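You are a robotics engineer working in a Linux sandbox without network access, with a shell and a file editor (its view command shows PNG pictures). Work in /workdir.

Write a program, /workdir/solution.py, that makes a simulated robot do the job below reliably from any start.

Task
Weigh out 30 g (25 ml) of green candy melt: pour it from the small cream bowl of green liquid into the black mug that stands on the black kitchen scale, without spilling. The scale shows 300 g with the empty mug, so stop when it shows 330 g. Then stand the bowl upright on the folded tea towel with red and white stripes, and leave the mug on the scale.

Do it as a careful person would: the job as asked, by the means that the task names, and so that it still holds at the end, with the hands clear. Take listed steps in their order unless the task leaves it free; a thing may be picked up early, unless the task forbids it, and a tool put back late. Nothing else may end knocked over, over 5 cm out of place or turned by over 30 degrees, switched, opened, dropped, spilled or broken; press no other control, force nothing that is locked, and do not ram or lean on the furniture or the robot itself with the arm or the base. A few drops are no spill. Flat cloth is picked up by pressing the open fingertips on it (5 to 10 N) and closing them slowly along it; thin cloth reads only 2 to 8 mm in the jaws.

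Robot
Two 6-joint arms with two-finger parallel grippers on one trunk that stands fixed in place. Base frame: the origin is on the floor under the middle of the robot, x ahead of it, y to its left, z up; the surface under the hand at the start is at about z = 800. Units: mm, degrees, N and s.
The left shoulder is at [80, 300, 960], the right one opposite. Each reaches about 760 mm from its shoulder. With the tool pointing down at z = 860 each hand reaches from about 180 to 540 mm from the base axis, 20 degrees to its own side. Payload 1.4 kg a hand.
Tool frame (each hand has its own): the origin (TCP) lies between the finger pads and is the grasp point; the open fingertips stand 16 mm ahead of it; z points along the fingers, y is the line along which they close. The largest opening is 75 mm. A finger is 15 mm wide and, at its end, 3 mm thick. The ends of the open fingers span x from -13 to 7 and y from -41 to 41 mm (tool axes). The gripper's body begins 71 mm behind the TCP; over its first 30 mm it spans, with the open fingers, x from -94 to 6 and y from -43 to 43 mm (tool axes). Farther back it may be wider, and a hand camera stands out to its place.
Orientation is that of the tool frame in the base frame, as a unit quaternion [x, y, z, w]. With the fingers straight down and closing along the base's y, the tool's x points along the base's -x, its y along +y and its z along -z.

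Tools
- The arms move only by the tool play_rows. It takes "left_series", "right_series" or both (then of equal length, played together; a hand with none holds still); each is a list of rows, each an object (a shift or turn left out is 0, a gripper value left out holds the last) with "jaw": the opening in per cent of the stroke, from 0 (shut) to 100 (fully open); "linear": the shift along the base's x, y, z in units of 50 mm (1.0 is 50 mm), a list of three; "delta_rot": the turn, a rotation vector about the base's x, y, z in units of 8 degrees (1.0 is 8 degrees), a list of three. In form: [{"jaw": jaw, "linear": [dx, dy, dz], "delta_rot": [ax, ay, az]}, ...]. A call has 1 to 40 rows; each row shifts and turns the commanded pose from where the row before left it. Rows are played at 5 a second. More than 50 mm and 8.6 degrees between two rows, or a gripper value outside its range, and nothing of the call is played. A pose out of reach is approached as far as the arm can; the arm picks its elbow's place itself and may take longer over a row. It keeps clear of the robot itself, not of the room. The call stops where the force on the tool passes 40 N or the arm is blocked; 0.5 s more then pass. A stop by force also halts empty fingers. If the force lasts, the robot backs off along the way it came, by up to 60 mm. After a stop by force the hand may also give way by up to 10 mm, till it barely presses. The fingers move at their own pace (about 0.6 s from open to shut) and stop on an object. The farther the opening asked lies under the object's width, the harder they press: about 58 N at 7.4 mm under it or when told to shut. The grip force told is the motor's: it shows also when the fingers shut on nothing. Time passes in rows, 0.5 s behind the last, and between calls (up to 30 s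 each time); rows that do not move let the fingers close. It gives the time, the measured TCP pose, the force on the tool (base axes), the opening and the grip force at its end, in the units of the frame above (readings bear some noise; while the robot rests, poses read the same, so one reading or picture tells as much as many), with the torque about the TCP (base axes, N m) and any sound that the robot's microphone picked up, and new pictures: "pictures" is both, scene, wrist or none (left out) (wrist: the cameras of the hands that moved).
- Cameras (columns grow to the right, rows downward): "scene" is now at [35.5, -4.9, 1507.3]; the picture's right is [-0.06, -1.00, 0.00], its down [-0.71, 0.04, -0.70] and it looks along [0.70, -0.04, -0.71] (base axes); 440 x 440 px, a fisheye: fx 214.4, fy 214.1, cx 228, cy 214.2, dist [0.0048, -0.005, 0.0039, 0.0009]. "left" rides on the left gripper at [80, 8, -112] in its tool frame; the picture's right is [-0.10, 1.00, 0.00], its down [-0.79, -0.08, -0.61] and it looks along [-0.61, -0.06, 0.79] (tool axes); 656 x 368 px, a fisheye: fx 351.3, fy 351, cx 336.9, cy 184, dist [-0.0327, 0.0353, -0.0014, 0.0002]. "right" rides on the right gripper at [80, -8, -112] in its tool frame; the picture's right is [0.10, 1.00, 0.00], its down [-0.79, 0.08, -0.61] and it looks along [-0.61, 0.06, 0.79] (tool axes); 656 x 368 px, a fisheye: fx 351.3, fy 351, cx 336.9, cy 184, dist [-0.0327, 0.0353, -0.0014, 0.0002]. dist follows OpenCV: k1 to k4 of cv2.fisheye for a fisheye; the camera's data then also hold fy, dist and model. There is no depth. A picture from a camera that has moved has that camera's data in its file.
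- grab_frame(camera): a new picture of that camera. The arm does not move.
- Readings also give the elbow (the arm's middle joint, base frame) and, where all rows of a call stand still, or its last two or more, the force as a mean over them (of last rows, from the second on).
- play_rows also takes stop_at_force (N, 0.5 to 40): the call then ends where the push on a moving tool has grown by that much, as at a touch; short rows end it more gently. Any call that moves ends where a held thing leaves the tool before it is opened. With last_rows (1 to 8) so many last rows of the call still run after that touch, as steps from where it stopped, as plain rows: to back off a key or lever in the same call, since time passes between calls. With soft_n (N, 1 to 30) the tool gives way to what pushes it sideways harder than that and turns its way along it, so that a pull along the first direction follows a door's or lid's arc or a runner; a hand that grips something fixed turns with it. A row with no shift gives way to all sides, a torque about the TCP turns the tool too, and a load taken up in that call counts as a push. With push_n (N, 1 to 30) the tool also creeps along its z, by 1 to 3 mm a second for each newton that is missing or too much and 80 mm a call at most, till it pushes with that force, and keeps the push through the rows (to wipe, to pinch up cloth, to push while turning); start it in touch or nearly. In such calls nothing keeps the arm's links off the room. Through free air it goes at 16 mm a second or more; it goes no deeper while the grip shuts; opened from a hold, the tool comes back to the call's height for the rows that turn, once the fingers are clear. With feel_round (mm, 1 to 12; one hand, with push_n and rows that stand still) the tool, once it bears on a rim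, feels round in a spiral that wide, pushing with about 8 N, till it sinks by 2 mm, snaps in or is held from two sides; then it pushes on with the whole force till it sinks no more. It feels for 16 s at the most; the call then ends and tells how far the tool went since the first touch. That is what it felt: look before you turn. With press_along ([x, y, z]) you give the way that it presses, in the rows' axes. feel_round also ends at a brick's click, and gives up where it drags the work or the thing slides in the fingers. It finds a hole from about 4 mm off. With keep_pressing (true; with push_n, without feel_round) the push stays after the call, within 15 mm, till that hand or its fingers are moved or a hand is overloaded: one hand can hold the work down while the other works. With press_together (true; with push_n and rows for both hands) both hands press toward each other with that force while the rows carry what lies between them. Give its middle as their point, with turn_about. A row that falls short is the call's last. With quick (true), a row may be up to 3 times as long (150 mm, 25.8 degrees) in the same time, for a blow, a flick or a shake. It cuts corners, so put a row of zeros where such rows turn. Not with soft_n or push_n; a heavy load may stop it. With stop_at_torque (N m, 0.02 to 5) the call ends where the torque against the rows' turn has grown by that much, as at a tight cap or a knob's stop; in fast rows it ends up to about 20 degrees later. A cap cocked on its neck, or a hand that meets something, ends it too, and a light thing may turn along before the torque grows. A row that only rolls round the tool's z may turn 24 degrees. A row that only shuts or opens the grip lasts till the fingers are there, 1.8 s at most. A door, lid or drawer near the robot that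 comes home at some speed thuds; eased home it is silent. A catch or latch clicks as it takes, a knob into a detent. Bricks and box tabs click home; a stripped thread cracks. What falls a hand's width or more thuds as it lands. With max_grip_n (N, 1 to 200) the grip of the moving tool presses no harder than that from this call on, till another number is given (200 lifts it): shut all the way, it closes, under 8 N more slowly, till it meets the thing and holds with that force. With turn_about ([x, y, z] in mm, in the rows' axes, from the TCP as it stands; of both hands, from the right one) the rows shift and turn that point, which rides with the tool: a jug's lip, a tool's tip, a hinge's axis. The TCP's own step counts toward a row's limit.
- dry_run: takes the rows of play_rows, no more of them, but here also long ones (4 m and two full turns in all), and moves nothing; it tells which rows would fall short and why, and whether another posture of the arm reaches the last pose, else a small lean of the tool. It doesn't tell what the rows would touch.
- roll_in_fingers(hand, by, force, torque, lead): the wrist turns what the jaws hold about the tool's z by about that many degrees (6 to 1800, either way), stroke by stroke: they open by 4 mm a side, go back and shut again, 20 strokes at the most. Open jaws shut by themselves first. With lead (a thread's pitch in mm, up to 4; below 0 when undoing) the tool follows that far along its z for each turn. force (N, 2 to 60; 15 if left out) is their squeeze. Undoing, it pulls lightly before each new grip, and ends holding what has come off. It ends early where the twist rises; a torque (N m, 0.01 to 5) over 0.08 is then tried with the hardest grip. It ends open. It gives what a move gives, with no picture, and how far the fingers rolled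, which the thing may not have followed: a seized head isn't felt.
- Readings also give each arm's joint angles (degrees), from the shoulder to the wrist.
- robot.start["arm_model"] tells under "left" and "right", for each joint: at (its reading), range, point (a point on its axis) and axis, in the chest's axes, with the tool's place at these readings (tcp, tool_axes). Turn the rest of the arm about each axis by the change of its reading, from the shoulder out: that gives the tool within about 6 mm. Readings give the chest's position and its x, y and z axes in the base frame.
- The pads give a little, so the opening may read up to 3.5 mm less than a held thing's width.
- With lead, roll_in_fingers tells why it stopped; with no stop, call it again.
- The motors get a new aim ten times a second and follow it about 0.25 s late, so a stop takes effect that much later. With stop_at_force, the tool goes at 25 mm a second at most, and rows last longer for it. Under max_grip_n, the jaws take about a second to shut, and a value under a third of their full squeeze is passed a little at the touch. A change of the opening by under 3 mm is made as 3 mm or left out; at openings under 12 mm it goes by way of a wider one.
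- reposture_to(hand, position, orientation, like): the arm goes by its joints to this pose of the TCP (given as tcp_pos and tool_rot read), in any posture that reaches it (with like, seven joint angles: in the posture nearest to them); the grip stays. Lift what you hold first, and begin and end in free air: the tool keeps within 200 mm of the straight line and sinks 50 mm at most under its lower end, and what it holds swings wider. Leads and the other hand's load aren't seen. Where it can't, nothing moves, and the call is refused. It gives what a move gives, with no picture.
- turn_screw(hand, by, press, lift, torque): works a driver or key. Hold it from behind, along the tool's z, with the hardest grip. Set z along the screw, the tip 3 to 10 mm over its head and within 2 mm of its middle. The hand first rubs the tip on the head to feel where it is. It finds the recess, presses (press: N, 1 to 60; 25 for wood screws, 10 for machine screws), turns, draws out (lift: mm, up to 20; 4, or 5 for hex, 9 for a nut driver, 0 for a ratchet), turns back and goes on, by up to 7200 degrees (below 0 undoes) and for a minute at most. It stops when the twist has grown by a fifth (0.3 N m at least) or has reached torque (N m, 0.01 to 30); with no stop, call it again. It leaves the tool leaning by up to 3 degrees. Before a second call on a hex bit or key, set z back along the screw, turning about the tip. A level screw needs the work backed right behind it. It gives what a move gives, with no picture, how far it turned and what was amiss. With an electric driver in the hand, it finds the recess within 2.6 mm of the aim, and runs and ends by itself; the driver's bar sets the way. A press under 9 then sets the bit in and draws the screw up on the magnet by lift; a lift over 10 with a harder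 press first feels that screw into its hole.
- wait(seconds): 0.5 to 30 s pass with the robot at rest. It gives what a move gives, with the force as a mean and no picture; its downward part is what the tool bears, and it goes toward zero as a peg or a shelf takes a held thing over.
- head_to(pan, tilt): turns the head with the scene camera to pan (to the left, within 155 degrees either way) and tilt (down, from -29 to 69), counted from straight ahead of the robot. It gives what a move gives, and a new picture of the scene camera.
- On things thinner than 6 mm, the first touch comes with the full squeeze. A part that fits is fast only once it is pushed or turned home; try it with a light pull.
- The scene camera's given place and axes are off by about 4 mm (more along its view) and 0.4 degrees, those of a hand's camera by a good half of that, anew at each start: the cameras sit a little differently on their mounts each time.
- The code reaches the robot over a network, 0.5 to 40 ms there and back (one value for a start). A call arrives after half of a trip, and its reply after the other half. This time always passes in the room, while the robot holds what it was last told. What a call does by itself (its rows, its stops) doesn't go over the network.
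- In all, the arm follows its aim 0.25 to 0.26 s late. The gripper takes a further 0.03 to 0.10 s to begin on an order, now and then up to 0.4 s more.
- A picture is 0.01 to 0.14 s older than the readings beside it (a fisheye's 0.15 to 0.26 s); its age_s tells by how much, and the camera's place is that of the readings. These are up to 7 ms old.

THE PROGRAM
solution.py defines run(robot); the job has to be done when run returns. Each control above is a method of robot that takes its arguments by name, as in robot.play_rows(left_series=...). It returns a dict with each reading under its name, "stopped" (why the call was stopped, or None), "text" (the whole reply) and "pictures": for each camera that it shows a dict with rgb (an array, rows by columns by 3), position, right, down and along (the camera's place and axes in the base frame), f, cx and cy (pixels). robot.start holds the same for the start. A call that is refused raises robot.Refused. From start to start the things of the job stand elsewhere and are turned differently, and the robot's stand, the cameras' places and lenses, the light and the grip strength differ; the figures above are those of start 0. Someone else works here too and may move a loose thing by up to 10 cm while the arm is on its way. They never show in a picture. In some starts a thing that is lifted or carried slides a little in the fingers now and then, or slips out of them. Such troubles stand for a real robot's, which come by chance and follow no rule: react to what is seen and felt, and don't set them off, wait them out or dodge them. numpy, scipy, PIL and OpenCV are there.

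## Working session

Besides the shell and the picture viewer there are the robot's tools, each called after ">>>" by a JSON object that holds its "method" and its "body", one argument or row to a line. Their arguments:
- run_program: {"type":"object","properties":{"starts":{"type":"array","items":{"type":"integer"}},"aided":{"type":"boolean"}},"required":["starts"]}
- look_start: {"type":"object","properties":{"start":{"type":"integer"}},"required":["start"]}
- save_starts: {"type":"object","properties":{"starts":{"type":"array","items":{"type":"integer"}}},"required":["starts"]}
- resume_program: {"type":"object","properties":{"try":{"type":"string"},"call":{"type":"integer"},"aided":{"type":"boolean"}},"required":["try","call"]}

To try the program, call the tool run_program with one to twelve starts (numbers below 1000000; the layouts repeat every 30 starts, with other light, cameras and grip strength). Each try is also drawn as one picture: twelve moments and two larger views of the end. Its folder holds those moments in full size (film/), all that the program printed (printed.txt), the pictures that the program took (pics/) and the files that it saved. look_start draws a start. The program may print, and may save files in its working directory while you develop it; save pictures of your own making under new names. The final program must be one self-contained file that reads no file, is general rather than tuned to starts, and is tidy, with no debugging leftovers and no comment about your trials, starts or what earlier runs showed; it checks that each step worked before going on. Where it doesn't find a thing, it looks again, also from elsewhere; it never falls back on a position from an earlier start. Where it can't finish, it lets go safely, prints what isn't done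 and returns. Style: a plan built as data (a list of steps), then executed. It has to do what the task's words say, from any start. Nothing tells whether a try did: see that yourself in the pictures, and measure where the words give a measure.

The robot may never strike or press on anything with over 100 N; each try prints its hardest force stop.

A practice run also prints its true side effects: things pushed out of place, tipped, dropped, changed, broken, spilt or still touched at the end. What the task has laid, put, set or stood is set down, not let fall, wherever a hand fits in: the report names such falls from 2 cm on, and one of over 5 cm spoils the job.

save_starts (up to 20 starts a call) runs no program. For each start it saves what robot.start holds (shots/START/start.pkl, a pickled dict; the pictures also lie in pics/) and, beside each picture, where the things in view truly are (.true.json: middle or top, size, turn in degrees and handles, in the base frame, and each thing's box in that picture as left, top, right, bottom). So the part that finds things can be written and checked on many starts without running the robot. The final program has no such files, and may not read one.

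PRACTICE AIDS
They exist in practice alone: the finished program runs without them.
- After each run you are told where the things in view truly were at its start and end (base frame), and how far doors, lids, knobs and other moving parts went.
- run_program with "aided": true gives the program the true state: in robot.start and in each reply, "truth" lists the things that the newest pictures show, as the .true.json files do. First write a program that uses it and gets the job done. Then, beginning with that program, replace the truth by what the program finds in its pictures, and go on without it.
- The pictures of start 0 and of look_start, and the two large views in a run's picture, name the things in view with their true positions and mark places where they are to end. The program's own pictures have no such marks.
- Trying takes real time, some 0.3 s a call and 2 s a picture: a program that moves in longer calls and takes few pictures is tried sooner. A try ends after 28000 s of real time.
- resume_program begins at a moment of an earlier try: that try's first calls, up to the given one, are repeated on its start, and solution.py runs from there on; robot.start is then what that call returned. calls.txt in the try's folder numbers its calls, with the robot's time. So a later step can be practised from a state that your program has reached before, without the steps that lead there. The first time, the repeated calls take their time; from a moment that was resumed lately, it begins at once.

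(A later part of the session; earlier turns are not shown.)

```bash
cd /workdir; cat src/e_arm.py src/f_plan.py
```

```text
# ---------------------------------------------------------------- moving the arms

class Link:
    """The robot's controls, with the newest value of each reading."""

    def __init__(self, robot):
        self.robot, self.readings = robot, dict(robot.start)

    def call(self, control, **arguments):
        try:
            reply = getattr(self.robot, control)(**arguments)
        except self.robot.Refused as refusal:
            raise Setback(f"{control} was refused: {refusal}")
        self.readings.update(reply)
        return reply


class Arm:
    """One arm. It keeps apart where it was told to go (aim) and where its soft joints got to (pose)."""
    FRICTION = np.array([0.25, 0.8, 0.5, 0.45, 0.45, 0.4])

    def __init__(self, link, hand):
        self.link, self.hand = link, hand
        self.kin = Kinematics(link.readings, hand)
        self.aim_at_pose()
        self.lens = Camera(link.readings["pictures"][hand])
        self.mount = np.linalg.inv(self.pose) @ pose(self.lens.p, self.lens.R)
        self.mount[:3, 3] += camera_shift(self.lens.placed(self.mount), self.width)

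    def reading(self, name):
        return self.link.readings[f"{self.hand}_{name}"]

    @property
    def width(self):
        return self.reading("width")

    @property
    def pose(self):
        return pose(self.reading("tcp_pos"), Rot.from_quat(self.reading("tool_rot")).as_matrix())

    @property
    def q(self):
        return self.kin.inverse(self.pose, np.array(self.reading("joint angles"))[Kinematics.MOVING])[0]

    def aim_at_pose(self):
        self.aim, self.q_aim, self.slack = self.pose, self.q, np.zeros(6)

    def camera_at(self, tool):
        return self.lens.placed(tool @ self.mount)

    def look(self, settle=True):
        if settle:
            self.link.call("wait", seconds=0.5)
        cam = self.camera_at(self.pose)
        cam.rgb = self.link.call("grab_frame", camera=self.hand)["pictures"][self.hand]["rgb"]
        for corners in fingers(self.width):
            cam.hide_behind(apply(self.pose, corners))
        return cam

    def play(self, poses, jaws=None):
        for first in range(0, len(poses), 40):
            part, rows = poses[first:first + 40], []
            for i, (A, B) in enumerate(zip([self.aim] + part, part)):
                rows.append({"linear": ((B[:3, 3] - A[:3, 3]) / 50).tolist(),
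                             "delta_rot": (rotvec(B[:3, :3] @ A[:3, :3].T) / 8).tolist()})
                if jaws is not None:
                    rows[-1]["jaw"] = float(jaws[min(first + i, len(jaws) - 1)])
            lag = self.q_aim - self.q
            stopped = self.link.call("play_rows", **{self.hand + "_series": rows})["stopped"]
            if stopped:
                self.aim_at_pose()
                raise Setback(f"the {self.hand} arm was stopped: {stopped}")
            self.aim, self.q_aim = part[-1], self.kin.inverse(part[-1], self.q)[0]
            self.slack = np.clip(self.slack + self.q_aim - self.q - lag, -self.FRICTION, self.FRICTION)

    @staticmethod
    def eased(seconds):
        count = max(1, math.ceil(7.5 * seconds))
        s = np.arange(1, count + 1) / count
        return s * s * (3 - 2 * s)

    def line(self, goal, speed=120, spin=25, jaws=None):
        distance, angle = gap(self.aim, goal)
        self.play([blend(self.aim, goal, s) for s in self.eased(max(distance / speed, angle / spin))], jaws)

    def swing(self, q):
        distance, angle = gap(self.aim, self.kin.forward(q))
        seconds = max(np.abs(q - self.q_aim).max() / 25, distance / 140, angle / 25)
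        self.play([self.kin.forward(self.q_aim + s * (q - self.q_aim)) for s in self.eased(seconds)])

    def set_jaws(self, jaws):
        self.play([self.aim] * len(jaws), jaws)

    def nudge(self, goal, speed, jaws=None):
        """Aims so that the joints, friction and all, come to rest at the goal."""
        step = self.kin.inverse(goal, self.q)[0] - self.q
        extra = self.FRICTION * np.clip(step / 0.25, -1, 1) - self.slack
        self.line(self.kin.forward(self.q_aim + step + extra), speed, jaws=jaws)

    def trim(self, shift, loose):
        """Shifts the tool a little with the wrist alone; along the way `loose` it may end anywhere."""
        T, points, axes = self.kin.chain(self.q)
        across, wrist, step = np.eye(3) - np.outer(loose, loose), slice(3, 5), np.zeros(6)
        J = np.radians(across @ np.cross(axes, T[:3, 3] - points).T)
        step[wrist] = np.linalg.lstsq(J[:, wrist], across @ shift, rcond=None)[0]
        step += np.where(abs(step) > 0.2, 0.5 * (self.FRICTION * np.sign(step) - self.slack), 0)
        self.line(self.kin.forward(self.q_aim + step), 20)

    def rise(self):
        """Lifts the empty hand over all that stands near, pitching it forward where the reach asks for it."""
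        p = self.aim[:3, 3]
        axis = along(heading(self.kin.shoulder, p) + 90)
        goals = [pose([p[0], p[1], FREE_HEIGHT], turn(axis, -pitch) @ self.aim[:3, :3]) for pitch in range(0, 41, 5)]
        if p[2] < FREE_HEIGHT - 5:
            self.line(next((T for T in goals if trace(self.kin, [T], self.q)), goals[0]), 80)

    def park(self):
        goal = pose([300, 400 * self.kin.side, FREE_HEIGHT + 15], pointing_down(15 * self.kin.side, 15))
        if gap(self.aim, goal)[0] > 1:
            self.swing(self.kin.inverse(goal, EASY_POSTURE)[0])
        if self.width < 70:
            self.set_jaws([100] * 4)


# ---------------------------------------------------------------- choosing poses

FREE_HEIGHT, CARRY_HEIGHT = TABLE + 185, TABLE + 225
LEANS = range(24, 63, 2)
PINCH_DEPTHS = [54, 62], [25, 18]  # less deep at a great lean, where the camera nears the table
LIP_PAST_MIDDLE, POUR_CLEARANCE = 8.0, 18.0
PEEK_TILT, DRY_TILT, FULL_TILT = 3.0, 8.0, 60.0
EASY_POSTURE = np.array([0.0, 30.0, 90.0, 20.0, 90.0, 0.0])
BOWL_HULL = np.vstack([circle(r, z, 24) for r, z in [(BOWL_R, 0), *BOWL_PROFILE, (20, -BOWL_H)]])
HAND_BALLS = np.array([[88, 0, -123, 20], [50, 0, -124, 12], [-3, 18, 5, 10], [-3, -18, 5, 10],
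                       [-18, 22, -35, 22], [-18, -22, -35, 22], [-20, 25, -86, 30], [-20, -25, -86, 30],
                       [-66, 25, -86, 32], [-66, -25, -86, 32], [-44, 0, -135, 42], [-44, 0, -185, 45]], float)
TRUNK, TABLE_THINGS = [0, 0, 2000, 100], [500, 0, TABLE + 30, 2000]


def hand_balls(tool):
    return np.c_[apply(tool, HAND_BALLS[:, :3]), HAND_BALLS[:, 3]]


def balls(kin, q):
    """Balls (x, y, z, radius) that cover a hand and its arm."""
    tool, points, _ = kin.chain(q)
    links = np.vstack([np.linspace(points[1], points[2], 5), np.linspace(points[2], points[3], 5)])
    return np.vstack([hand_balls(tool), np.c_[links, np.full(10, 48.0)]])


def room(spheres, posts):
    """The least gap between balls and upright posts (x, y, top, radius)."""
    posts = np.asarray(posts, float)[:, None]
    beside = np.hypot(spheres[:, 0] - posts[..., 0], spheres[:, 1] - posts[..., 1]) - posts[..., 3]
    over = spheres[:, 2] - posts[..., 2]
    distance = np.where((beside > 0) & (over > 0), np.hypot(beside, over), np.maximum(beside, over))
    return float((distance - spheres[:, 3]).min())


def handle_posts(mug):
    """Posts that cover the mug's handle, whichever way it points."""
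    return [[*(mug - 12 * UP), MUG_R + 24], [*(mug - 30 * UP), MUG_R + 38]]


def apart(a, b):
    """The least gap between two sets of balls."""
    return float((np.linalg.norm(a[:, None, :3] - b[:, :3], axis=2) - a[:, None, 3] - b[:, 3]).min())


def joint_room(kin, q):
    """Degrees to the nearest joint limit or to a nearly straight elbow."""
    return float(min((q - kin.low).min(), (kin.high - q).min(), q[2] - 18))


def trace(kin, poses, q=EASY_POSTURE):
    """Joint angles along straight lines through the poses, or None where they leave the arm's reach."""
    path = []
    for A, B in zip(poses[:1] + poses, poses):
        distance, angle = gap(A, B)
        count = max(1, math.ceil(max(distance / 35, angle / 12)))
        for i in range(1, count + 1):
            q, miss = kin.inverse(blend(A, B, i / count), q, 25)
            if miss > 0.5 or joint_room(kin, q) < 5:
                return None
            path.append(q)
    return path


def cheapest(options, what):
    """The option (cost, ...) that costs least, without its cost."""
    if not options:
        raise Setback(f"found no way to {what}")
    return min(options, key=lambda option: option[0])[1:]


def pinch(side, lean):
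    """The tool's pose in the bowl's frame (origin mid rim), astride the wall on its left (1) or right (-1)."""
    out, forward = np.array([0.0, side, 0.0]), np.array([1.0, 0.0, 0.0])
    depth, slope, lean = np.interp(lean, *PINCH_DEPTHS), math.radians(WALL_SLOPE), math.radians(lean)
    down_wall = -math.cos(slope) * UP - math.sin(slope) * out
    y = side * (math.cos(slope) * out - math.sin(slope) * UP)
    z = math.cos(lean) * down_wall + math.sin(lean) * forward
    tips = ((BOWL_R - 2.2) * out + (depth - FINGER[2, 0] * math.sin(lean)) * down_wall
            + min(0.5 * depth * math.tan(lean), 10) * forward)
    return pose(tips - FINGER[2, 2] * z, np.array([np.cross(y, z), y, z]).T)


def pinch_depth(grip):
    """How far below the rim the fingertips reach."""
    return -apply(grip, FINGER[1:3])[:, 2].min()


def approach(kin, bowl, lean):
    """Tool poses on the way to the pinch: in free air, where the camera has a good look, just over the rim, on it."""
    grasp, way = bowl @ pinch(kin.side, lean), heading(kin.shoulder, bowl[:3, 3])

    def raised(back, rise, nod):
        return pose(grasp[:3, 3] - (back + 2.5 * nod) * along(way) + rise * UP, turn(along(way + 90), nod) @ grasp[:3, :3])

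    nod = 0.75 * max(0, lean - 28)
    return [raised(80, 150, nod), raised(58, 55, nod), raised(13, 30, 0), grasp]


def plan_grasp(arms, rim, mug, posts):
    """The arm, the fingers' lean and the bowl frame's heading for pinching the rim on that arm's outer side."""
    @functools.lru_cache(None)
    def pour_cost(arm, lean):
        return min([cost for cost, _ in pour_headings(arm.kin, pinch(arm.kin.side, lean), mug)], default=math.inf)

    options = []
    for swings in ((20, 30, 40), (-10, 0, 10, 50, 60, 70)):
        for arm, swing, lean in itertools.product(arms, swings, LEANS):
            yaw = heading(arm.kin.shoulder, rim) + arm.kin.side * swing
            poses = [shifted(T, 8 * UP) for T in approach(arm.kin, level(rim, yaw), lean)]
            path = trace(arm.kin, poses[-1:]) and trace(arm.kin, poses)
            swept = path and np.vstack([balls(arm.kin, q) for q in path])
            if path and room(swept, posts + [TRUNK]) > 8 and pour_cost(arm, lean) < math.inf:
                cost = (0.4 * abs(lean - 38) + 0.6 * max(0, lean - 54) + 0.8 * max(0, 38 - path[-1][2])
                        + 0.4 * max(0, max(q[2] for q in path) - 150)
                        + 0.3 * max(0, 45 - room(swept, posts)) + 0.2 * max(0, 20 - room(swept, handle_posts(mug)))
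                        + 0.05 * abs(swing - 30) + 0.4 * pour_cost(arm, lean))
                options.append((cost, arm, lean, yaw))
        if options:
            break
    return cheapest(options, "reach the bowl")


def bent_elbow_lean(arm, bowl, lean, margin):
    """The least lean from this one on that leaves the elbow well bent, even if the bowl stands farther by margin."""
    farther = shifted(bowl, margin * along(heading(arm.kin.shoulder, bowl[:3, 3])))
    for lean in range(lean, LEANS[-1] + 1):
        path = trace(arm.kin, [farther @ pinch(arm.kin.side, lean)], arm.q)
        if path and path[0][2] > 34:
            break
    return lean


def pour_pose(mug, yaw, side, tilt):
    """The bowl's pose, tipped away from the fingers, with both its lip and its foot over the mug's mouth.

    A slow stream clings to the outer wall and drips off farther down, so the lip goes past the mug's middle.
    """
    tipped = level(np.zeros(3), yaw) @ pose(R=turn([1, 0, 0], side * tilt)) @ pose([0, side * BOWL_R, 0])
    height = POUR_CLEARANCE - apply(tipped, BOWL_HULL)[:, 2].min()
    return shifted(tipped, mug + height * UP - side * LIP_PAST_MIDDLE * along(yaw + 90))


def pour_headings(kin, grip, mug):
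    """The bowl's headings at which the arm can tip it over the mug, as (cost, heading)."""
    options = []
    for swing in range(-40, 61, 10):
        yaw = heading(kin.shoulder, mug) + kin.side * swing
        poses = [pour_pose(mug, yaw, kin.side, tilt) for tilt in (0, 30, FULL_TILT)]
        path = trace(kin, [B @ grip for B in [shifted(poses[0], 50 * UP)] + poses])
        if path:
            tight = min(min(joint_room(kin, q), 170 - q[2]) for q in path)
            options.append((max(0, 30 - tight) + 0.1 * abs(swing - 10), yaw))
    return options


def plan_peek(arm, grip, mug, yaw):
    """A pose of the bowl beside the mug at which the holding hand's camera sees the mug's whole rim."""
    side, options = arm.kin.side, []
    ring = mug + np.vstack([circle(MUG_R, n=24), circle(MUG_R + 10, n=24)])
    for short, back, rise in itertools.product((45, 65, 85), (0, 20, 40), (0, 8, 16)):
        B = shifted(pour_pose(mug, yaw, side, PEEK_TILT), side * short * along(yaw + 90) - back * along(yaw) + rise * UP)
        if trace(arm.kin, [shifted(B, 45 * UP) @ grip, B @ grip]):
            cam = arm.camera_at(B @ grip)
            cam.hide_behind(apply(B, BOWL_HULL))
            options.append((-sample(cam.free, cam.project(ring)).mean() - 0.003 * rise + 0.0005 * (back + short), B))
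    return cheapest(options, "look at the mug")[0]


def plan_aside(kin, grip, start):
    """A pose of the held bowl that leaves the scene camera's view of the table free."""
    options = []
    for bearing, distance, swing in itertools.product((28, 20), (400, 450, 500), (0, 20)):
        spot = kin.shoulder + distance * along(kin.side * bearing)
        B = level([spot[0], spot[1], CARRY_HEIGHT], kin.side * (bearing + swing))
        if trace(kin, [start @ grip, B @ grip]):
            options.append((gap(start, B)[0] - 20 * bearing, B))
    return cheapest(options, "hold the bowl aside")[0]


def plan_set_down(kin, grip, spot, posts):
    """The bowl's pose on the spot, turned so that the arm can stand it there."""
    options = []
    for swing in range(-30, 61, 10):
        place = level(spot + BOWL_H * UP, heading(kin.shoulder, spot) + kin.side * swing)
        path = trace(kin, [shifted(place @ grip, rise * UP) for rise in (150, -10)])
        free = min(room(balls(kin, q), posts) for q in path) if path else -99
        if free > -5:
            tight = min(joint_room(kin, q) for q in path)
            options.append((max(0, 25 - tight) + 0.5 * max(0, 50 - free) + 0.1 * abs(swing - 20), place))
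    return cheapest(options, "set the bowl down")[0]


def plan_view(arm, display, others, posts, tried):
    """Joint angles, unlike those tried, at which this hand's camera reads the display clear of the other arm."""
    def clearance(spheres):
        return min(room(spheres, posts + [TRUNK, TABLE_THINGS]), apart(spheres, others) - 5)

    kin, options = arm.kin, []
    camera_axes = turn([0, 1, 0], 16) @ np.array([[0, 0, 1], [-1, 0, 0], [0, -1, 0]])
    views = [(distance / math.sin(math.radians(slope)), distance, slope)
             for distance in (200, 230, 260, 290) for slope in (35, 45, 55, 65, 75)]
    for coarseness, distance, slope in sorted(views):
        for bearing, roll in itertools.product(range(70, 181, 15), range(0, 360, 30)):
            sight = turn(UP, kin.side * bearing + 180) @ turn([0, 1, 0], slope)
            eye = display - distance * sight[:, 0]
            tool = pose(eye, sight @ turn([1, 0, 0], roll) @ camera_axes) @ np.linalg.inv(arm.mount)
            in_sight = apart(np.c_[np.linspace(eye, display, 8)[:6], np.full(6, 35)], others) > 0
            path = in_sight and clearance(hand_balls(tool)) > 25 and trace(kin, [tool])
            free = path and clearance(np.vstack([balls(kin, q) for q in np.linspace(arm.q_aim, path[0], 12)]))
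            if path and free > 25:
                q = path[0]
                cost = (0.1 * coarseness + 0.4 * max(0, 55 - free) + 0.5 * max(0, 20 - joint_room(kin, q))
                        + 0.3 * max(0, -10 - q[1]) + sum(max(0, 40 - np.abs(q - old).max()) for old in tried))
                options.append((cost, q))
        if any(cost < 0.1 * coarseness + 2 for cost, _ in options):
            break
    return cheapest(options, "see the scale's display")[0]
```

```bash
cd /workdir; cat src/c_scene.py src/d_read.py; cat dev/wrap.py; cat dev/pour.sh dev/held.sh; ls runs | tail -30
```

```text
# ---------------------------------------------------------------- things in the scene picture

class Map:
    """A scene picture drawn from above, as if all in it lay at one height. Rows run along x, columns along y."""
    CELL, CORNER, SHAPE = 2.0, np.array([100.0, -600.0]), (450, 600)

    def __init__(self, cam, z):
        xy = np.moveaxis(np.indices(self.SHAPE), 0, -1) * self.CELL + self.CORNER
        self.points = np.dstack([xy, np.full(self.SHAPE, z)])
        self.colour = sample(log_colour(cam.rgb, 0.5), cam.project(self.points))
        self.light = self.colour.mean(2)
        red = self.colour[..., 0] - self.colour[..., 1]
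        self.red = red - np.median(red[self.light > np.median(self.light)])

    def offsets(self, reach):
        n = round(reach / self.CELL)
        return np.mgrid[-n:n + 1, -n:n + 1] * self.CELL

    def peak(self, score):
        cell = np.unravel_index(score.argmax(), self.SHAPE)
        return float(score[cell]), self.points[cell]

    def within(self, middle, reach):
        return np.linalg.norm(self.points[..., :2] - middle[:2], axis=-1) < reach

    def stripes(self):
        return cv2.morphologyEx((self.red > 0.3).astype(np.uint8), cv2.MORPH_OPEN, np.ones((3, 3))) > 0


def blobs(mask):
    count, labels = cv2.connectedComponents(mask.astype(np.uint8))
    return [labels == i for i in range(1, count)]


def mean_over(img, mask):
    return cv2.filter2D(img, -1, (mask / mask.sum()).astype(np.float32))


def find_towel(cam):
    """Pose of the middle of the top of the red-striped square, or None."""
    top = Map(cam, TABLE + TOWEL_H)
    stripes = top.stripes()
    whole = cv2.morphologyEx(stripes.astype(np.uint8), cv2.MORPH_CLOSE, np.ones((13, 13)))
    for blob in sorted(blobs(whole), key=np.sum, reverse=True):
        middle, sides, yaw = cv2.minAreaRect(top.points[blob, :2].astype(np.float32))
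        share = stripes[blob].sum() * top.CELL ** 2 / TOWEL_SIDE ** 2
        if 0.75 * TOWEL_SIDE < min(sides) and max(sides) < 1.15 * TOWEL_SIDE and 0.25 < share < 0.8:
            return level([*middle, TABLE + TOWEL_H], yaw)
    return None


def towel_has_moved(cam, towel):
    """Whether red stripes show beside the place where the towel lay."""
    top = Map(cam, towel[2, 3])
    red = top.points[top.stripes() & top.within(towel[:3, 3], 200)]
    beside = np.abs(apply(np.linalg.inv(towel), red)).max(1) > TOWEL_SIDE / 2 + 12
    return beside.sum() * top.CELL ** 2 > 600


def find_scale(cam):
    """Pose of the middle of the dark plate whose light display lies towards its -x, or None."""
    top, found = Map(cam, TABLE + SCALE_H), []
    for yaw in range(-30, 31, 5):
        u, v = np.tensordot(turn(UP, -yaw)[:2, :2], top.offsets(150), 1)
        plate = np.maximum(abs(u) - SCALE_SIZE[0] / 2, abs(v) - SCALE_SIZE[1] / 2)
        face = np.maximum(abs(u - DISPLAY_X) - DISPLAY_SIZE[0] / 2, abs(v) - DISPLAY_SIZE[1] / 2)
        lit = mean_over(top.light, face < 0) - mean_over(top.light, abs(face - 6) < 6)
        edge = mean_over(top.light, (abs(plate - 6) < 6) & (u < 20))
        edge -= mean_over(top.light, (abs(plate + 6) < 6) & (u < 20))
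        found.append((*top.peak(np.minimum(lit, edge) + 0.2 * (lit + edge)), yaw))
    score, middle, yaw = max(found, key=lambda f: f[0])
    return level(middle, yaw) if score > 0.6 else None


def find_mug(cam, scale):
    """Middle of the mug's light rim over the scale, or None."""
    top = Map(cam, scale[2, 3] + MUG_H)
    r = np.hypot(*top.offsets(52))
    near = np.tensordot(unit((cam.p - scale[:3, 3])[:2]), top.offsets(52), 1) > 0.2 * r
    rim, inside, outside = abs(r - MUG_R + 2) < 2.5, abs(r - MUG_R + 10) < 3, abs(r - MUG_R - 6) < 3
    line = mean_over(top.light, rim) - mean_over(top.light, inside | outside)
    step = mean_over(top.light, (rim | inside) & near) - mean_over(top.light, outside & near)
    score, middle = top.peak((line + 0.3 * step) * top.within(scale[:3, 3], 100))
    return middle if score > 0.33 else None


def find_bowl(cam, ground, middle, reach):
    """Middle of the rim of a bowl of green that stands at height ground within reach of middle, or None."""
    top = Map(cam, ground + BOWL_H)
    r = np.hypot(*top.offsets(56))
    yellow = top.colour[..., 1] > np.maximum(math.log(150), top.colour[..., 2] + 0.9)
    green = np.clip(-top.red / 0.35, 0, 1) * ~yellow
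    disc = mean_over(green, r < BOWL_R - 6) - mean_over(green, abs(r - BOWL_R - 5) < 4)
    shading = mean_over(top.light ** 2, r < BOWL_R - 14) - mean_over(top.light, r < BOWL_R - 14) ** 2
    score, rim = top.peak((disc - np.minimum(np.sqrt(abs(shading)), 0.15)) * top.within(middle, reach))
    return rim if score > 0.52 else None


def find_candles(cam):
    """The glowing candles as upright posts (x, y, top, radius)."""
    rgb, posts = cam.rgb.astype(float), []
    for blob in blobs((rgb[..., :2].min(2) > 150) & (rgb[..., 2] < 0.3 * rgb[..., 1])):
        if blob.sum() > 80:
            ground = cam.on_level(np.argwhere(blob)[:, ::-1], TABLE)[:, :2] - cam.p[:2]
            near, far = np.percentile(np.linalg.norm(ground, axis=1), [0.5, 99.5])
            height = (cam.p[2] - TABLE) * (1 - (near + 1.6 * CANDLE_R) / far)
            posts.append([*(cam.p[:2] + (near + CANDLE_R) * unit(ground.mean(0))), TABLE + height, CANDLE_R])
    return posts


# ---------------------------------------------------------------- the scale's display

# The digits 0 to 9 and the letter g, one character for each square mm.
GLYPHS = """
....--..... .....-..... ....--..... ....--..... ........... ...------.. ....---.... ..-------.. ....--..... ....--..... ............
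..+####+... ...+###.... .-+####+-.. .-+####+-.. .....+##+.. .+#######+. ..-#####-.. -########+- .-+#####-.. ..+####+-.. ............
.+######+.. .+#####.... -########-. -########-. ....+###+.. -########+. .-#######+. -#########. -########+. .########.. ............
-##+..+##-. -######.... +##+..+##+. +##+..+##+. ...-####+.. -##+....... .###-.-##+. .--...-##+. -##+..-##+. -##+..+##+. ............
+##-..-##+. -+-.+##.... -+-...-##+. -+-...-##+. ...#####+.. -##-....... -##-....... ......+##-. +##-...##+. +##....###. .-+###++##-.
+##....##+. ....+##.... ......-##+. ......+##-. ..+#+-##+.. -##++++-... +##-....... .....+##-.. -##-..-##+. +##....+##. -#########+.
+##....###. ....###.... .....-###-. ...-++##-.. .-##..+#+.. -#######+-. +#######+.. ....-###... .-##++##+.. +##-..-###- +##+-.-###-.
+##....###. ....###.... ....-###+.. ...+###+... .##-..+#+.. +###++###+. +####+###+. ....+##-... .-######-.. +###--+###- ###-...+##-.
+##....###. ....###.... ...+###+... ...-++##+.. +#+...+#+.. .--...-###- +##-..-###. ...-##+.... -###+-+##-. .+########. ###....-##-.
+##....##+. ....###.... ..+##+-.... ......+##+. ##+--+###-. .......+##- +##....###- ...###-.... +##-...###- ..----+###. ###....-##-.
+##-..-##+. ....###.... .+##+...... ---....###- ##########+ .......+##- +##....+##. ..-###..... ##+....+##- .......##+. ###....+##-.
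-##+..+##-. ....###.... -##+....... ###...-###. -++++####+- +#+-..-###. -##+...##+. ..-##+..... +##....###- -++...-##-. +##-..-###-.
.###++##+.. -+++###+++. ####++++++. +###++###-. .....-##+.. +###++###+. .###++###-. ..+##+..... -##+-+###+. -###++###.. -###++####-.
.-######-.. +#########- ##########- .+######+.. .....-##+.. .+######+.. .-######+.. ..+##+..... .+######+.. .+######-.. .-########-.
...-++-.... .---------. ----------. ..--++-.... ......--... ..---+-.... ...--+-.... ..---...... ..-+++-.... ..--++-.... ...--..-##-.
........... ........... ........... ........... ........... ........... ........... ........... ........... ........... .--....+##-.
........... ........... ........... ........... ........... ........... ........... ........... ........... ........... -###+-+##+..
........... ........... ........... ........... ........... ........... ........... ........... ........... ........... .+######+-..
"""
FACE = (144, 68)


def ink(glyph, left):
    """A glyph as it lies on the display's face, which is drawn at 2 px a mm with 5 mm of border."""
    cells = np.float32([[".-+#".index(c) / 3 for c in row.split()[glyph]] for row in GLYPHS.strip().splitlines()])
    return cv2.warpAffine(cells, np.float32([[2, 0, 2 * left + 0.5], [0, 2, 14.5]]), FACE)


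def contrast(img, size=6.0):
    """The picture's fine detail at an even strength, free of glare and shade."""
    detail = img - cv2.GaussianBlur(img, (0, 0), size)
    return detail / np.sqrt(cv2.GaussianBlur(detail * detail, (0, 0), 1.5 * size) + 1e-6)


class Display:
    """Finds the scale's display in a hand's picture and reads its three digits."""

    def __init__(self, frame):
        self.frame, self.warp = frame, None
        self.blank = np.full(FACE[::-1], 0.15, np.float32)
        self.blank[10:58, 10:134] = 1
        self.blank -= ink(10, 49.75)
        self.digits = np.array([[ink(d, 10 + 11.2 * k) for d in range(10)] for k in range(3)])
        typical = self.blank - self.digits[0, 3] - self.digits[1:].mean(1).sum(0)
        self.typical = contrast(cv2.GaussianBlur(typical, (0, 0), 1.5))

    def pixels(self, cam, warp, size):
        """Where the points of a drawing lie in the picture; warp takes them to mm on the display."""
        uv = np.stack([*np.meshgrid(np.arange(size[0]), np.arange(size[1])), np.ones(size[::-1])], -1) @ warp.T
        return cam.project(apply(self.frame, np.stack([-uv[..., 1], -uv[..., 0], 0 * uv[..., 0]], -1)))

    def find(self, cam, grey):
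        wide = np.array([[1.0, 0, -120], [0, 1.0, -100]])
        top = contrast(cv2.GaussianBlur(sample(grey, self.pixels(cam, wide, (240, 200))), (0, 0), 0.8), 3.0)
        found = []
        for size, angle in itertools.product((0.88, 0.94, 1.0, 1.07, 1.14), range(-12, 13, 3)):
            M = cv2.getRotationMatrix2D((72, 34), angle, size / 2) + [[0, 0, -36], [0, 0, -17]]
            match = cv2.matchTemplate(top, cv2.warpAffine(self.typical, M, (72, 34)), cv2.TM_CCOEFF_NORMED)
            _, score, _, at = cv2.minMaxLoc(match)
            found.append((score, M + np.c_[np.zeros((2, 2)), at + wide[:, 2]]))
        return max(found, key=lambda f: f[0])[1]

    def settle(self, cam, grey, warp):
        face = cv2.GaussianBlur(sample(grey, self.pixels(cam, warp, FACE)), (0, 0), 1.0)
        try:
            score, step = cv2.findTransformECC(self.typical, contrast(face), np.eye(2, 3, dtype=np.float32),
                                               cv2.MOTION_AFFINE, (3, 25, 1e-3), None, 3)
        except cv2.error:
            return warp, 0.0
        return warp @ np.vstack([step, [0, 0, 1]]), score

    def digit_fits(self, seen, kernel):
        """How well each digit, blurred by the kernel, fits at each of the three places."""
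        shown, fits = self.digits.mean(1), np.zeros((3, 10))
        for k in (0, 2, 1, 2):
            x, rest = round(20 + 22.4 * k), self.blank - shown.sum(0) + shown[k]
            for d, digit in enumerate(self.digits[k]):
                look = contrast(cv2.filter2D(rest - digit, -1, kernel))[13:46, x:x + 21]
                fits[k, d] = cv2.matchTemplate(seen[12:47, x - 2:x + 23], look, cv2.TM_CCOEFF_NORMED).max()
            shown[k] = self.digits[k, fits[k].argmax()]
        return fits

    def read(self, cam):
        """The grams shown, or None where the picture leaves doubt."""
        grey = cam.rgb.astype(np.float32).mean(2)
        warp, score = (None, 0.0) if self.warp is None else self.settle(cam, grey, self.warp)
        if score < 0.75:
            warp, score = self.settle(cam, grey, self.settle(cam, grey, self.find(cam, grey))[0])
        if score < 0.6:
            return None
        self.warp, uv = warp, self.pixels(cam, warp, FACE)
        seen = contrast(cv2.GaussianBlur(sample(grey, uv), (0, 0), 0.8))
        offsets = np.moveaxis(np.mgrid[-7:8, -7:8], 0, -1) @ [uv[35, 49] - uv[34, 49], uv[34, 50] - uv[34, 49]]
        kernels = [np.exp(-0.5 * (offsets ** 2).sum(-1) / blur ** 2) for blur in (0.7, 1.05, 1.5)]
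        fits = max((self.digit_fits(seen, k / k.sum()) for k in kernels), key=lambda f: f.max(1).sum())
        second, best = np.sort(fits)[:, -2:].T
        digits, sure = fits.argmax(1), (best > 0.72) & (1 - best < 0.75 * (1 - second))
        if not sure[0]:
            digits[0] = EMPTY_GRAMS // 100
        return int(digits @ [100, 10, 1]) if sure[1:].all() else None


# ======== development wrapper
import pickle, builtins, time, traceback
np.set_printoptions(precision=1, suppress=True, linewidth=200)
def log(*a):
    with open('log.txt', 'a') as f: builtins.print(*a, file=f)
def print(*a):
    log('##', *a); builtins.print(*a)
_S = dict(n=0, link=None, job=None, quiet=False)
def _tr(name='small bowl'):
    return [(t['centre'], t['yaw'], t['tilt']) for t in _S['link'].readings.get('truth', []) if t['name'] == name]
_call = Link.call
def call(self, control, **kw):
    _S['link'] = self
    r = _call(self, control, **kw); _S['n'] += 1
    if r.get('pictures') and not _S['quiet']:
        pickle.dump({k: v for k, v in self.readings.items() if k != 'arm_model'}, open(f"rep{_S['n']:03d}.pkl", 'wb'))
    if r.get('stopped'): log(_S['n'], 'STOPPED', r['stopped'], r.get('text', '')[:300])
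    return r
Link.call = call
_locate = locate
def locate(cam, T, outline, span, **kw):
    M, s = _locate(cam, T, outline, span, **kw)
    pickle.dump(dict(cam=cam.__dict__, T=T, M=M, outline=outline.__name__, span=span, kw=kw, s=s), open(f"fit{_S['n']:03d}{outline.__name__[0]}.pkl", 'wb'))
    log(_S['n'], outline.__name__[:4], span, 'fit %.2f' % s, 'at', M[:3, 3], 'd', M[:3, 3] - T[:3, 3], 'tilt', M[:2, 2] * 57.3, apply(M, [0, 0, -19.5]) if outline is bowl_outline else '', _tr('small bowl' if outline is bowl_outline else 'mug'))
    return M, s
def _wrap(cls, name, after):
    f = getattr(cls, name)
    def g(self, *a, **k):
        r = f(self, *a, **k); after(self, r, *a); return r
    g.__name__ = name
    setattr(cls, name, g)
def _arm(tag):
    return lambda a, r, *x: log(_S['n'], tag, a.hand, 'p', a.pose[:3, 3], 'lag', a.aim[:3, 3] - a.pose[:3, 3], 'q4 %.0f' % a.q[2], 'w', a.width, 'F', a.reading('force'))
_lh = locate_held
def locate_held(cam, T, tool):
    M, s = _lh(cam, T, tool); B = np.linalg.inv(M) @ tool
    pickle.dump(dict(cam=cam.__dict__, T=T, M=M, outline='bowl_outline', span=0, tool=tool, s=s), open(f"fit{_S['n']:03d}h.pkl", 'wb'))
    w = min(_S['link'].readings[h + '_width'] for h in ('left', 'right'))
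    log(_S['n'], 't%.0f HELD fit %.2f w %.1f depth %.1f lean %.1f slope %.1f tilt %.1f' % (_S['link'].readings['clock'], s, w, pinch_depth(B), np.degrees(np.arctan2(-B[2, 0], -B[2, 2])), np.degrees(np.arcsin(abs(B[2, 1]))), np.degrees(np.arccos(M[2, 2]))), 'd', M[:3, 3] - T[:3, 3], _tr())
    return M, s
for n in ('nudge', 'trim', 'set_jaws', 'swing'): _wrap(Arm, n, _arm(n))
_wrap(Arm, 'line', lambda a, r, goal, speed=0, *x: speed == 15 and _S['job'].holder and _arm('line')(a, r))
_wrap(Job, '__init__', lambda j, r, *x: _S.update(job=j))
_wrap(Job, 'survey', lambda j, r: log(_S['n'], 'survey bowl', j.bowl, 'mug', j.mug, 'towel', j.towel[:3, 3], 'scale', j.scale[:3, 3], np.array(j.candles).round().tolist()))
def _carry(j, r, B, *x):
    H = j.held_pose()
    _S['carry'] = '%d t%.1f carry tilt %.1f/%.1f err %s sag %s w %.1f q4 %.0f' % (_S['n'], j.link.readings['clock'], math.degrees(math.acos(min(1, B[2, 2]))), math.degrees(math.acos(min(1, H[2, 2]))), H[:3, 3] - B[:3, 3], j.sag, j.holder.width, j.holder.q[2])
    if not _S['quiet']: log(_S['carry'])
_wrap(Job, 'steer', _carry)
_wrap(Job, 'read_scale', lambda j, r: log(_S['carry'] if _S['quiet'] else _S['n'], '->', r))
_stream = Job.stream
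def stream(self, rise):
    log('stream to', rise)
    _S['quiet'] = True
    try: return _stream(self, rise)
    finally: _S['quiet'] = False
Job.stream = stream
_pg = plan_grasp
def plan_grasp(*a):
    r = _pg(*a); log('grasp', r[0].hand, r[1], round(r[2])); return r
for d in "$@"; do echo "== $d"; grep -E -- '->|stream to' $d/log.txt | awk '{ if ($1=="stream") {printf "\n  "; last=""} else if ($3=="carry") {split($5,a,"/"); if ($NF!="300") {if (a[1]!=last) printf "(%s)", a[1]; printf "%s ", $NF}; last=a[1]} else printf "[%s] ", $NF }' ; echo; done
for d in "$@"; do echo "== $d $(grep grasp\  $d/log.txt | head -1) $(grep 'grip force' $d/log.txt)"; grep HELD $d/log.txt | awk '{printf "%s:w%s/d%s/l%s/s%s  ", $2,$7,$9,$11,$13}'; echo; grep -E '^##|STOPPED' $d/log.txt | cut -c1-160; done
017_start10
017_start13
017_start3
017_start31
017_start4
017_start5
017_start50
017_start53
017_start61
017_start7
017_start72
017_start8
018_start13
019_start10
019_start12
019_start26
019_start53
019_start61
020_start126
020_start129
020_start131
020_start135
020_start136
020_start138
020_start141
020_start144
020_start145
020_start148
020_start26
020_start61
```

```bash
cd /workdir; bash dev/held.sh runs/020*; bash dev/pour.sh runs/020_start1[23]* runs/020_start14[145] runs/020_start26 runs/020_start61 | cut -c1-900
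```

```text
== runs/020_start126 grasp right 44 -10 
t40:w5.9/d22.1/l45.8/s20.2  t46:w5.0/d20.8/l39.6/s18.9  t58:w4.8/d19.9/l36.5/s19.3  t62:w4.8/d19.8/l36.3/s19.4  t124:w4.5/d15.9/l33.7/s18.6  t190:w3.9/d13.0/l32.1/s21.2  t257:w3.9/d12.6/l33.4/s20.3  
## Done: the scale shows 330 g and the bowl stands on the towel.
== runs/020_start129 grasp right 38 -20 
t41:w4.8/d24.6/l35.9/s18.7  t46:w4.5/d22.3/l35.4/s17.8  t63:w4.5/d22.0/l32.6/s18.1  t88:w4.2/d22.6/l32.4/s18.1  t188:w4.2/d21.5/l29.6/s18.9  
## Done: the scale shows 331 g and the bowl stands on the towel.
== runs/020_start131 grasp left 42 16 
t35:w5.2/d23.0/l44.8/s18.0  t39:w4.6/d19.0/l44.6/s18.7  t54:w4.6/d18.6/l44.6/s19.1  t100:w4.4/d18.6/l44.4/s19.1  t170:w4.4/d18.5/l44.0/s19.6  t176:w4.2/d17.9/l40.6/s19.5  
## Done: the scale shows 330 g and the bowl stands on the towel.
== runs/020_start135 grasp left 42 -8 

## Could not pick up the bowl: the bowl does not stand where it was seen.
## Could not pick up the bowl: the bowl does not stand where it was seen.
## Could not pick up the bowl: the bowl does not stand where it was seen.
## Could not pick up the bowl: the bowl does not stand where it was seen.
## Could not pick up the bowl: the bowl does not stand where it was seen.
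## Could not pick up the bowl: the bowl does not stand where it was seen.
## Could not pick up the bowl: the bowl does not stand where it was seen.
## Could not pick up the bowl: the bowl does not stand where it was seen.
## Not done: pick up the bowl. The 30 g are not weighed out.
== runs/020_start136 grasp left 40 24 
t34:w5.0/d23.8/l40.0/s19.6  t39:w5.0/d23.3/l40.6/s18.9  t53:w5.0/d22.7/l41.0/s18.6  t191:w5.0/d23.3/l40.1/s19.2  
## Done: the scale shows 331 g and the bowl stands on the towel.
== runs/020_start138 grasp right 38 -24 
t38:w4.8/d23.8/l39.1/s17.3  t42:w4.6/d23.6/l39.1/s17.6  t57:w4.6/d23.7/l37.4/s17.1  t84:w4.4/d24.2/l34.1/s18.2  t116:w4.2/d23.6/l33.9/s17.0  t203:w4.2/d24.9/l33.1/s18.3  
## Done: the scale shows 330 g and the bowl stands on the towel.
== runs/020_start141 grasp left 44 8 
t46:w8.6/d28.2/l47.0/s19.8  t50:w8.5/d27.6/l47.5/s20.4  t55:w7.6/d24.5/l49.9/s22.1  t64:w7.6/d27.7/l44.6/s23.2  t94:w6.7/d24.5/l43.8/s23.8  t105:w5.9/d22.7/l42.2/s25.2  t216:w5.8/d28.1/l35.9/s20.1  t225:w5.0/d26.3/l33.3/s18.9  
## Done: the scale shows 331 g and the bowl stands on the towel.
== runs/020_start144 grasp left 48 9 
t37:w6.4/d23.1/l47.6/s19.9  t41:w6.4/d21.7/l51.7/s20.1  t54:w6.4/d20.8/l48.9/s18.2  t71:w5.4/d19.1/l50.6/s20.2  t140:w5.1/d20.6/l47.6/s20.4  t185:w4.8/d19.9/l43.5/s21.4  t223:w4.5/d23.5/l36.1/s18.0  
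## Done: the scale shows 330 g and the bowl stands on the towel.
== runs/020_start145 grasp right 46 -18 
t34:w6.2/d23.8/l45.3/s18.8  t40:w6.2/d22.2/l47.4/s18.7  t57:w6.2/d22.2/l44.8/s18.5  t96:w6.0/d22.1/l45.3/s19.1  t211:w6.0/d23.1/l43.8/s20.4  t220:w5.3/d24.8/l39.2/s18.7  t224:w4.8/d23.3/l51.3/s20.5  
## Done: the scale shows 331 g and the bowl stands on the towel.
== runs/020_start148 grasp right 48 -8 
t45:w8.1/d25.2/l49.6/s21.2  t50:w8.1/d22.8/l51.5/s19.9  t56:w2.0/d11.7/l56.1/s20.3  t68:w2.0/d10.5/l57.7/s16.4  t258:w2.0/d10.9/l57.4/s16.6  t451:w2.0/d10.9/l57.9/s16.7  t642:w2.0/d10.3/l57.9/s16.8  t833:w2.0/d9.4/l58.9/s16.5  t1024:w2.0/d7.9/l62.8/s17.7  t1215:w2.0/d10.0/l58.3/s17.1  t1409:w2.0/d4.3/l51.1/s20.3  t1585:w2.0/d3.6/l52.8/s21.0  
## Could not pour until the scale shows 330 g: the scale shows only 300 g.
## Could not pour until the scale shows 330 g: the scale shows only 300 g.
## Could not pour until the scale shows 330 g: the scale shows only 300 g.
## Could not pour until the scale shows 330 g: the scale shows only 300 g.
## Could not pour until the scale shows 330 g: the scale shows only 300 g.
## Could not pour until the scale shows 330 g: the scale shows only 300 g.
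## Could not pour until the scale shows 330 g: the scale shows only 300 g.
## Could not pour until the scale shows 330 g: the scale shows only 300 g.
## Not done: pour until the scale shows 330 g. The 30 g are not weighed out.
== runs/020_start26 grasp right 38 3 
t83:w4.8/d24.4/l39.3/s18.7  t89:w4.8/d23.3/l38.8/s18.6  t103:w4.3/d24.5/l35.0/s17.8  t105:w4.3/d23.4/l35.8/s18.1  t172:w3.6/d19.0/l27.1/s18.8  t184:w2.9/d14.8/l24.6/s20.0  t208:w2.7/d12.8/l20.6/s20.3  t280:w2.7/d11.9/l21.5/s19.8  t288:w2.5/d8.3/l24.2/s17.1  t311:w2.5/d9.5/l17.3/s19.6  
## Could not pick up the bowl: the bowl does not stand where it was seen.
## Could not stand the bowl on the towel: the towel does not lie where it was seen.
## Done: the scale shows 330 g and the bowl stands on the towel.
== runs/020_start61 grasp left 48 8 
t47:w8.3/d24.8/l51.3/s17.8  t52:w5.9/d23.4/l44.7/s18.0  t65:w5.8/d21.3/l42.4/s20.1  t97:w4.3/d19.4/l37.9/s19.6  t144:w4.1/d19.9/l35.2/s19.5  t178:w3.7/d19.8/l30.5/s19.1  t204:w3.2/d16.8/l24.5/s17.8  t251:w3.0/d14.9/l21.6/s17.6  t303:w3.0/d13.4/l21.0/s18.8  
## Done: the scale shows 330 g and the bowl stands on the towel.
== runs/020_start126
[300] [300] 
  (30.5)304 (31.2)309 312 314 314 315 (31.9)316 (32.6)318 319 320 318 318 316 317 322 [317] [317] 
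  [317] [317] 
  (29.6)317 (30.3)317 (31.0)317 (31.7)317 (32.4)317 (33.1)324 325 326 326 327 327 (33.6)327 (34.1)328 (34.6)329 329 330 [325] [325] 
  (33.1)325 (33.8)325 (34.5)325 (35.2)329 [326] [326] 
  (33.7)326 (34.2)326 (34.7)326 (35.2)326 (35.7)330 [327] [327] 
  [327] [327] 
  (32.7)327 (33.2)327 (33.7)327 (34.2)327 (34.7)327 (35.2)327 (35.7)327 (36.2)327 (36.7)327 (37.2)327 (37.7)329 332 [328] [328] 
  (36.2)328 (36.7)328 (37.2)328 (37.7)328 (38.2)330 [329] [329] 
  (36.7)329 (37.2)329 (37.7)329 (38.2)329 (38.7)331 [330] [330] [330] [330] 
== runs/020_start129
[300] [300] 
  [300] [300] 
  (27.5)301 (28.2)307 310 311 312 312 (28.9)313 (29.6)314 (30.3)317 319 320 321 321 321 (31.0)322 (31.5)323 324 325 [321] [321] 
  (30.0)321 (30.7)321 (31.4)321 (32.1)321 (32.8)325 328 [324] [324] 
  (31.3)324 (32.0)324 (32.7)324 (33.4)325 (34.1)330 [327] [327] 
  (32.6)327 (33.1)327 (33.6)327 (34.1)327 (34.6)327 (35.1)328 (35.6)328 (36.1)334 [331] [331] [331] [331] 
== runs/020_start131
[300] [300] 
  (23.0)301 (23.7)303 (24.4)304 (25.1)307 308 310 311 (25.8)313 314 315 315 (26.5)316 (27.2)317 (27.9)317 (28.6)318 [317] [317] 
  (27.1)317 (27.8)317 (28.5)323 324 324 324 (29.2)325 (29.9)326 326 327 328 328 329 329 330 [326] [326] 
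  (28.4)326 (28.9)326 (29.4)326 (29.9)326 (30.4)326 (30.9)326 (31.4)327 (31.9)332 [328] [328] 
  (30.4)328 (30.9)328 (31.4)328 (31.9)328 (32.4)333 [330] [330] [330] [330] 
== runs/020_start135

== runs/020_start136
[300] [300] 
  (26.0)301 (26.7)304 (27.4)306 308 310 312 313 314 314 (28.1)315 (28.8)316 (29.5)317 318 319 320 321 321 321 (30.2)322 (30.7)322 (31.2)323 324 325 [322] [322] 
  (29.7)322 (30.4)322 (31.1)327 327 327 328 (31.6)328 (32.1)328 (32.6)328 (33.1)328 (33.6)329 330 [326] [326] 
  (32.1)326 (32.6)326 (33.1)326 (33.6)326 (34.1)329 [328] [328] 
  (32.6)328 (33.1)328 (33.6)328 (34.1)328 (34.6)328 (35.1)328 (35.6)328 (36.1)328 (36.6)328 (37.1)328 (37.6)328 (38.1)328 (38.6)328 (39.1)333 [331] [331] [331] [331] 
== runs/020_start138
[300] [300] 
  [300] [300] 
  (30.5)302 (31.2)309 312 313 313 312 (31.9)314 (32.6)315 316 317 [314] [314] 
  (31.1)314 (31.8)314 (32.5)314 (33.2)314 (33.9)319 321 322 323 323 323 (34.4)324 324 (34.9)325 325 326 [322] [322] 
  (33.4)322 (34.1)322 (34.8)322 (35.5)322 (36.2)322 (36.9)328 [325] [325] 
  (35.4)325 (36.1)325 (36.8)325 (37.5)325 (38.2)330 [328] [328] 
  (36.7)328 (37.2)328 (37.7)328 (38.2)328 (38.7)328 (39.2)329 329 330 [330] [330] [330] [330] 
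== runs/020_start141
[300] [300] 
  [300] [300] 
  [300] [300] 
  (27.5)306 311 313 314 315 315 (28.2)315 (28.9)316 (29.6)319 322 323 324 324 325 321 [321] [321] 
  (28.1)321 (28.8)321 (29.5)321 (30.2)321 (30.9)321 (31.6)327 328 [324] [324] 
  (30.1)324 (30.8)324 (31.5)324 (32.2)324 (32.9)325 (33.6)331 [327] [327] 
  (32.1)327 (32.6)327 (33.1)327 (33.6)332 [328] [328] 
  (32.1)328 (32.6)328 (33.1)328 (33.6)328 (34.1)328 (34.6)329 329 330 [331] [331] [331] [331] 
== runs/020_start144
[300] [300] 
  (27.5)303 (28.2)307 310 311 312 313 (28.9)313 (29.6)314 (30.3)317 319 320 320 321 321 (31.0)322 323 323 322 324 [320] [320] 
  (29.5)320 (30.2)320 (30.9)320 (31.6)320 (32.3)323 326 323 322 323 [323] [323] 
  [323] [323] 
  (29.3)323 (30.0)323 (30.7)323 (31.4)323 (32.1)323 (32.8)323 (33.5)324 (34.2)329 [326] [326] 
  (32.7)326 (33.2)326 (33.7)326 (34.2)330 [327] [327] 
  [327] [327] 
  (31.2)327 (31.7)327 (32.2)327 (32.7)327 (33.2)327 (33.7)327 (34.2)327 (34.7)327 (35.2)327 (35.7)327 (36.2)328 (36.7)329 329 330 [330] [330] [330] [330] 
== runs/020_start145
[300] [300] 
  (21.5)301 (22.2)303 (22.9)304 (23.6)307 308 [308] [308] 
  (22.1)309 (22.8)312 313 314 314 (23.5)315 (24.2)315 (24.9)316 (25.6)317 (26.3)318 319 320 321 322 322 323 323 (26.8)324 324 (27.3)325 325 326 [322] [322] 
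  (25.8)322 (26.5)322 (27.2)322 (27.9)322 (28.6)322 (29.3)322 (30.0)327 328 329 [326] [326] 
  (28.5)326 (29.0)326 (29.5)326 (30.0)326 (30.5)326 (31.0)326 (31.5)332 [327] [327] 
  (30.0)327 (30.5)328 328 328 (31.0)333 [329] [329] 
  (29.5)329 (30.0)329 (30.5)329 (31.0)329 (31.5)329 (32.0)329 (32.5)334 [331] [331] [331] [331] 
== runs/020_start26
[300] [300] 
  (23.0)301 (23.7)303 (24.4)305 306 308 310 311 312 313 (25.1)314 (25.8)315 (26.5)316 (27.2)317 318 319 319 (27.9)320 (28.6)321 322 323 324 324 325 326 [323] [323] 
  [323] [323] 
  [323] [323] 
  (24.1)323 (24.8)323 (25.5)323 (26.2)323 (26.9)323 (27.6)323 (28.3)323 (29.0)323 (29.7)323 (30.4)323 (31.1)323 (31.8)323 (32.5)327 329 [326] [326] 
  (31.0)326 (31.5)326 (32.0)326 (32.5)331 [327] [327] 
  (31.0)327 (31.5)327 (32.0)332 [328] [328] 
  (30.5)328 (31.0)328 (31.5)328 (32.0)328 (32.5)328 (33.0)328 (33.5)329 333 [329] [329] 
  (32.0)329 (32.5)330 [330] [330] [330] [330] 
== runs/020_start61
[300] [300] 
  [300] [300] 
  (27.5)302 (28.2)308 311 312 313 313 (28.9)314 (29.6)315 (30.3)317 320 320 321 321 (31.0)322 323 323 324 324 (31.5)325 326 [321] [321] 
  [321] [321] 
  (28.5)321 (29.2)321 (29.9)321 (30.6)321 (31.3)321 (32.0)321 (32.7)322 (33.4)328 [324] [324] 
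  (31.9)324 (32.6)324 (33.3)325 (34.0)330 [326] [326] 
  (32.5)326 (33.0)330 [326] [326] 
  [327] [327] 
  (30.0)327 (30.5)327 (31.0)327 (31.5)327 (32.0)327 (32.5)327 (33.0)327 (33.5)327 (34.0)327 (34.5)327 (35.0)327 (35.5)327 (36.0)327 (36.5)327 (37.0)327 (37.5)327 (38.0)327 (38.5)327 (39.0)327 (39.5)327 (40.0)327 (40.5)327 (41.0)327 (41.5)327 (42.0)327 (42.5)332 [328] [328] 
  [328] [328] 
  (39.5)328 (40.0)328 (40.5)328 (41.0)328 (41.5)328 (42.0)332 [328] [328] 
  (40.5)328 (41.0)328 (41.5)328 (42.0)328 (42.5)328 (43.0)328 (43.5)328 (44.0)328 (44.5)328 (45.0)328 (45.5)328 (46.0)333 [330] [330] [330] [330] 
```

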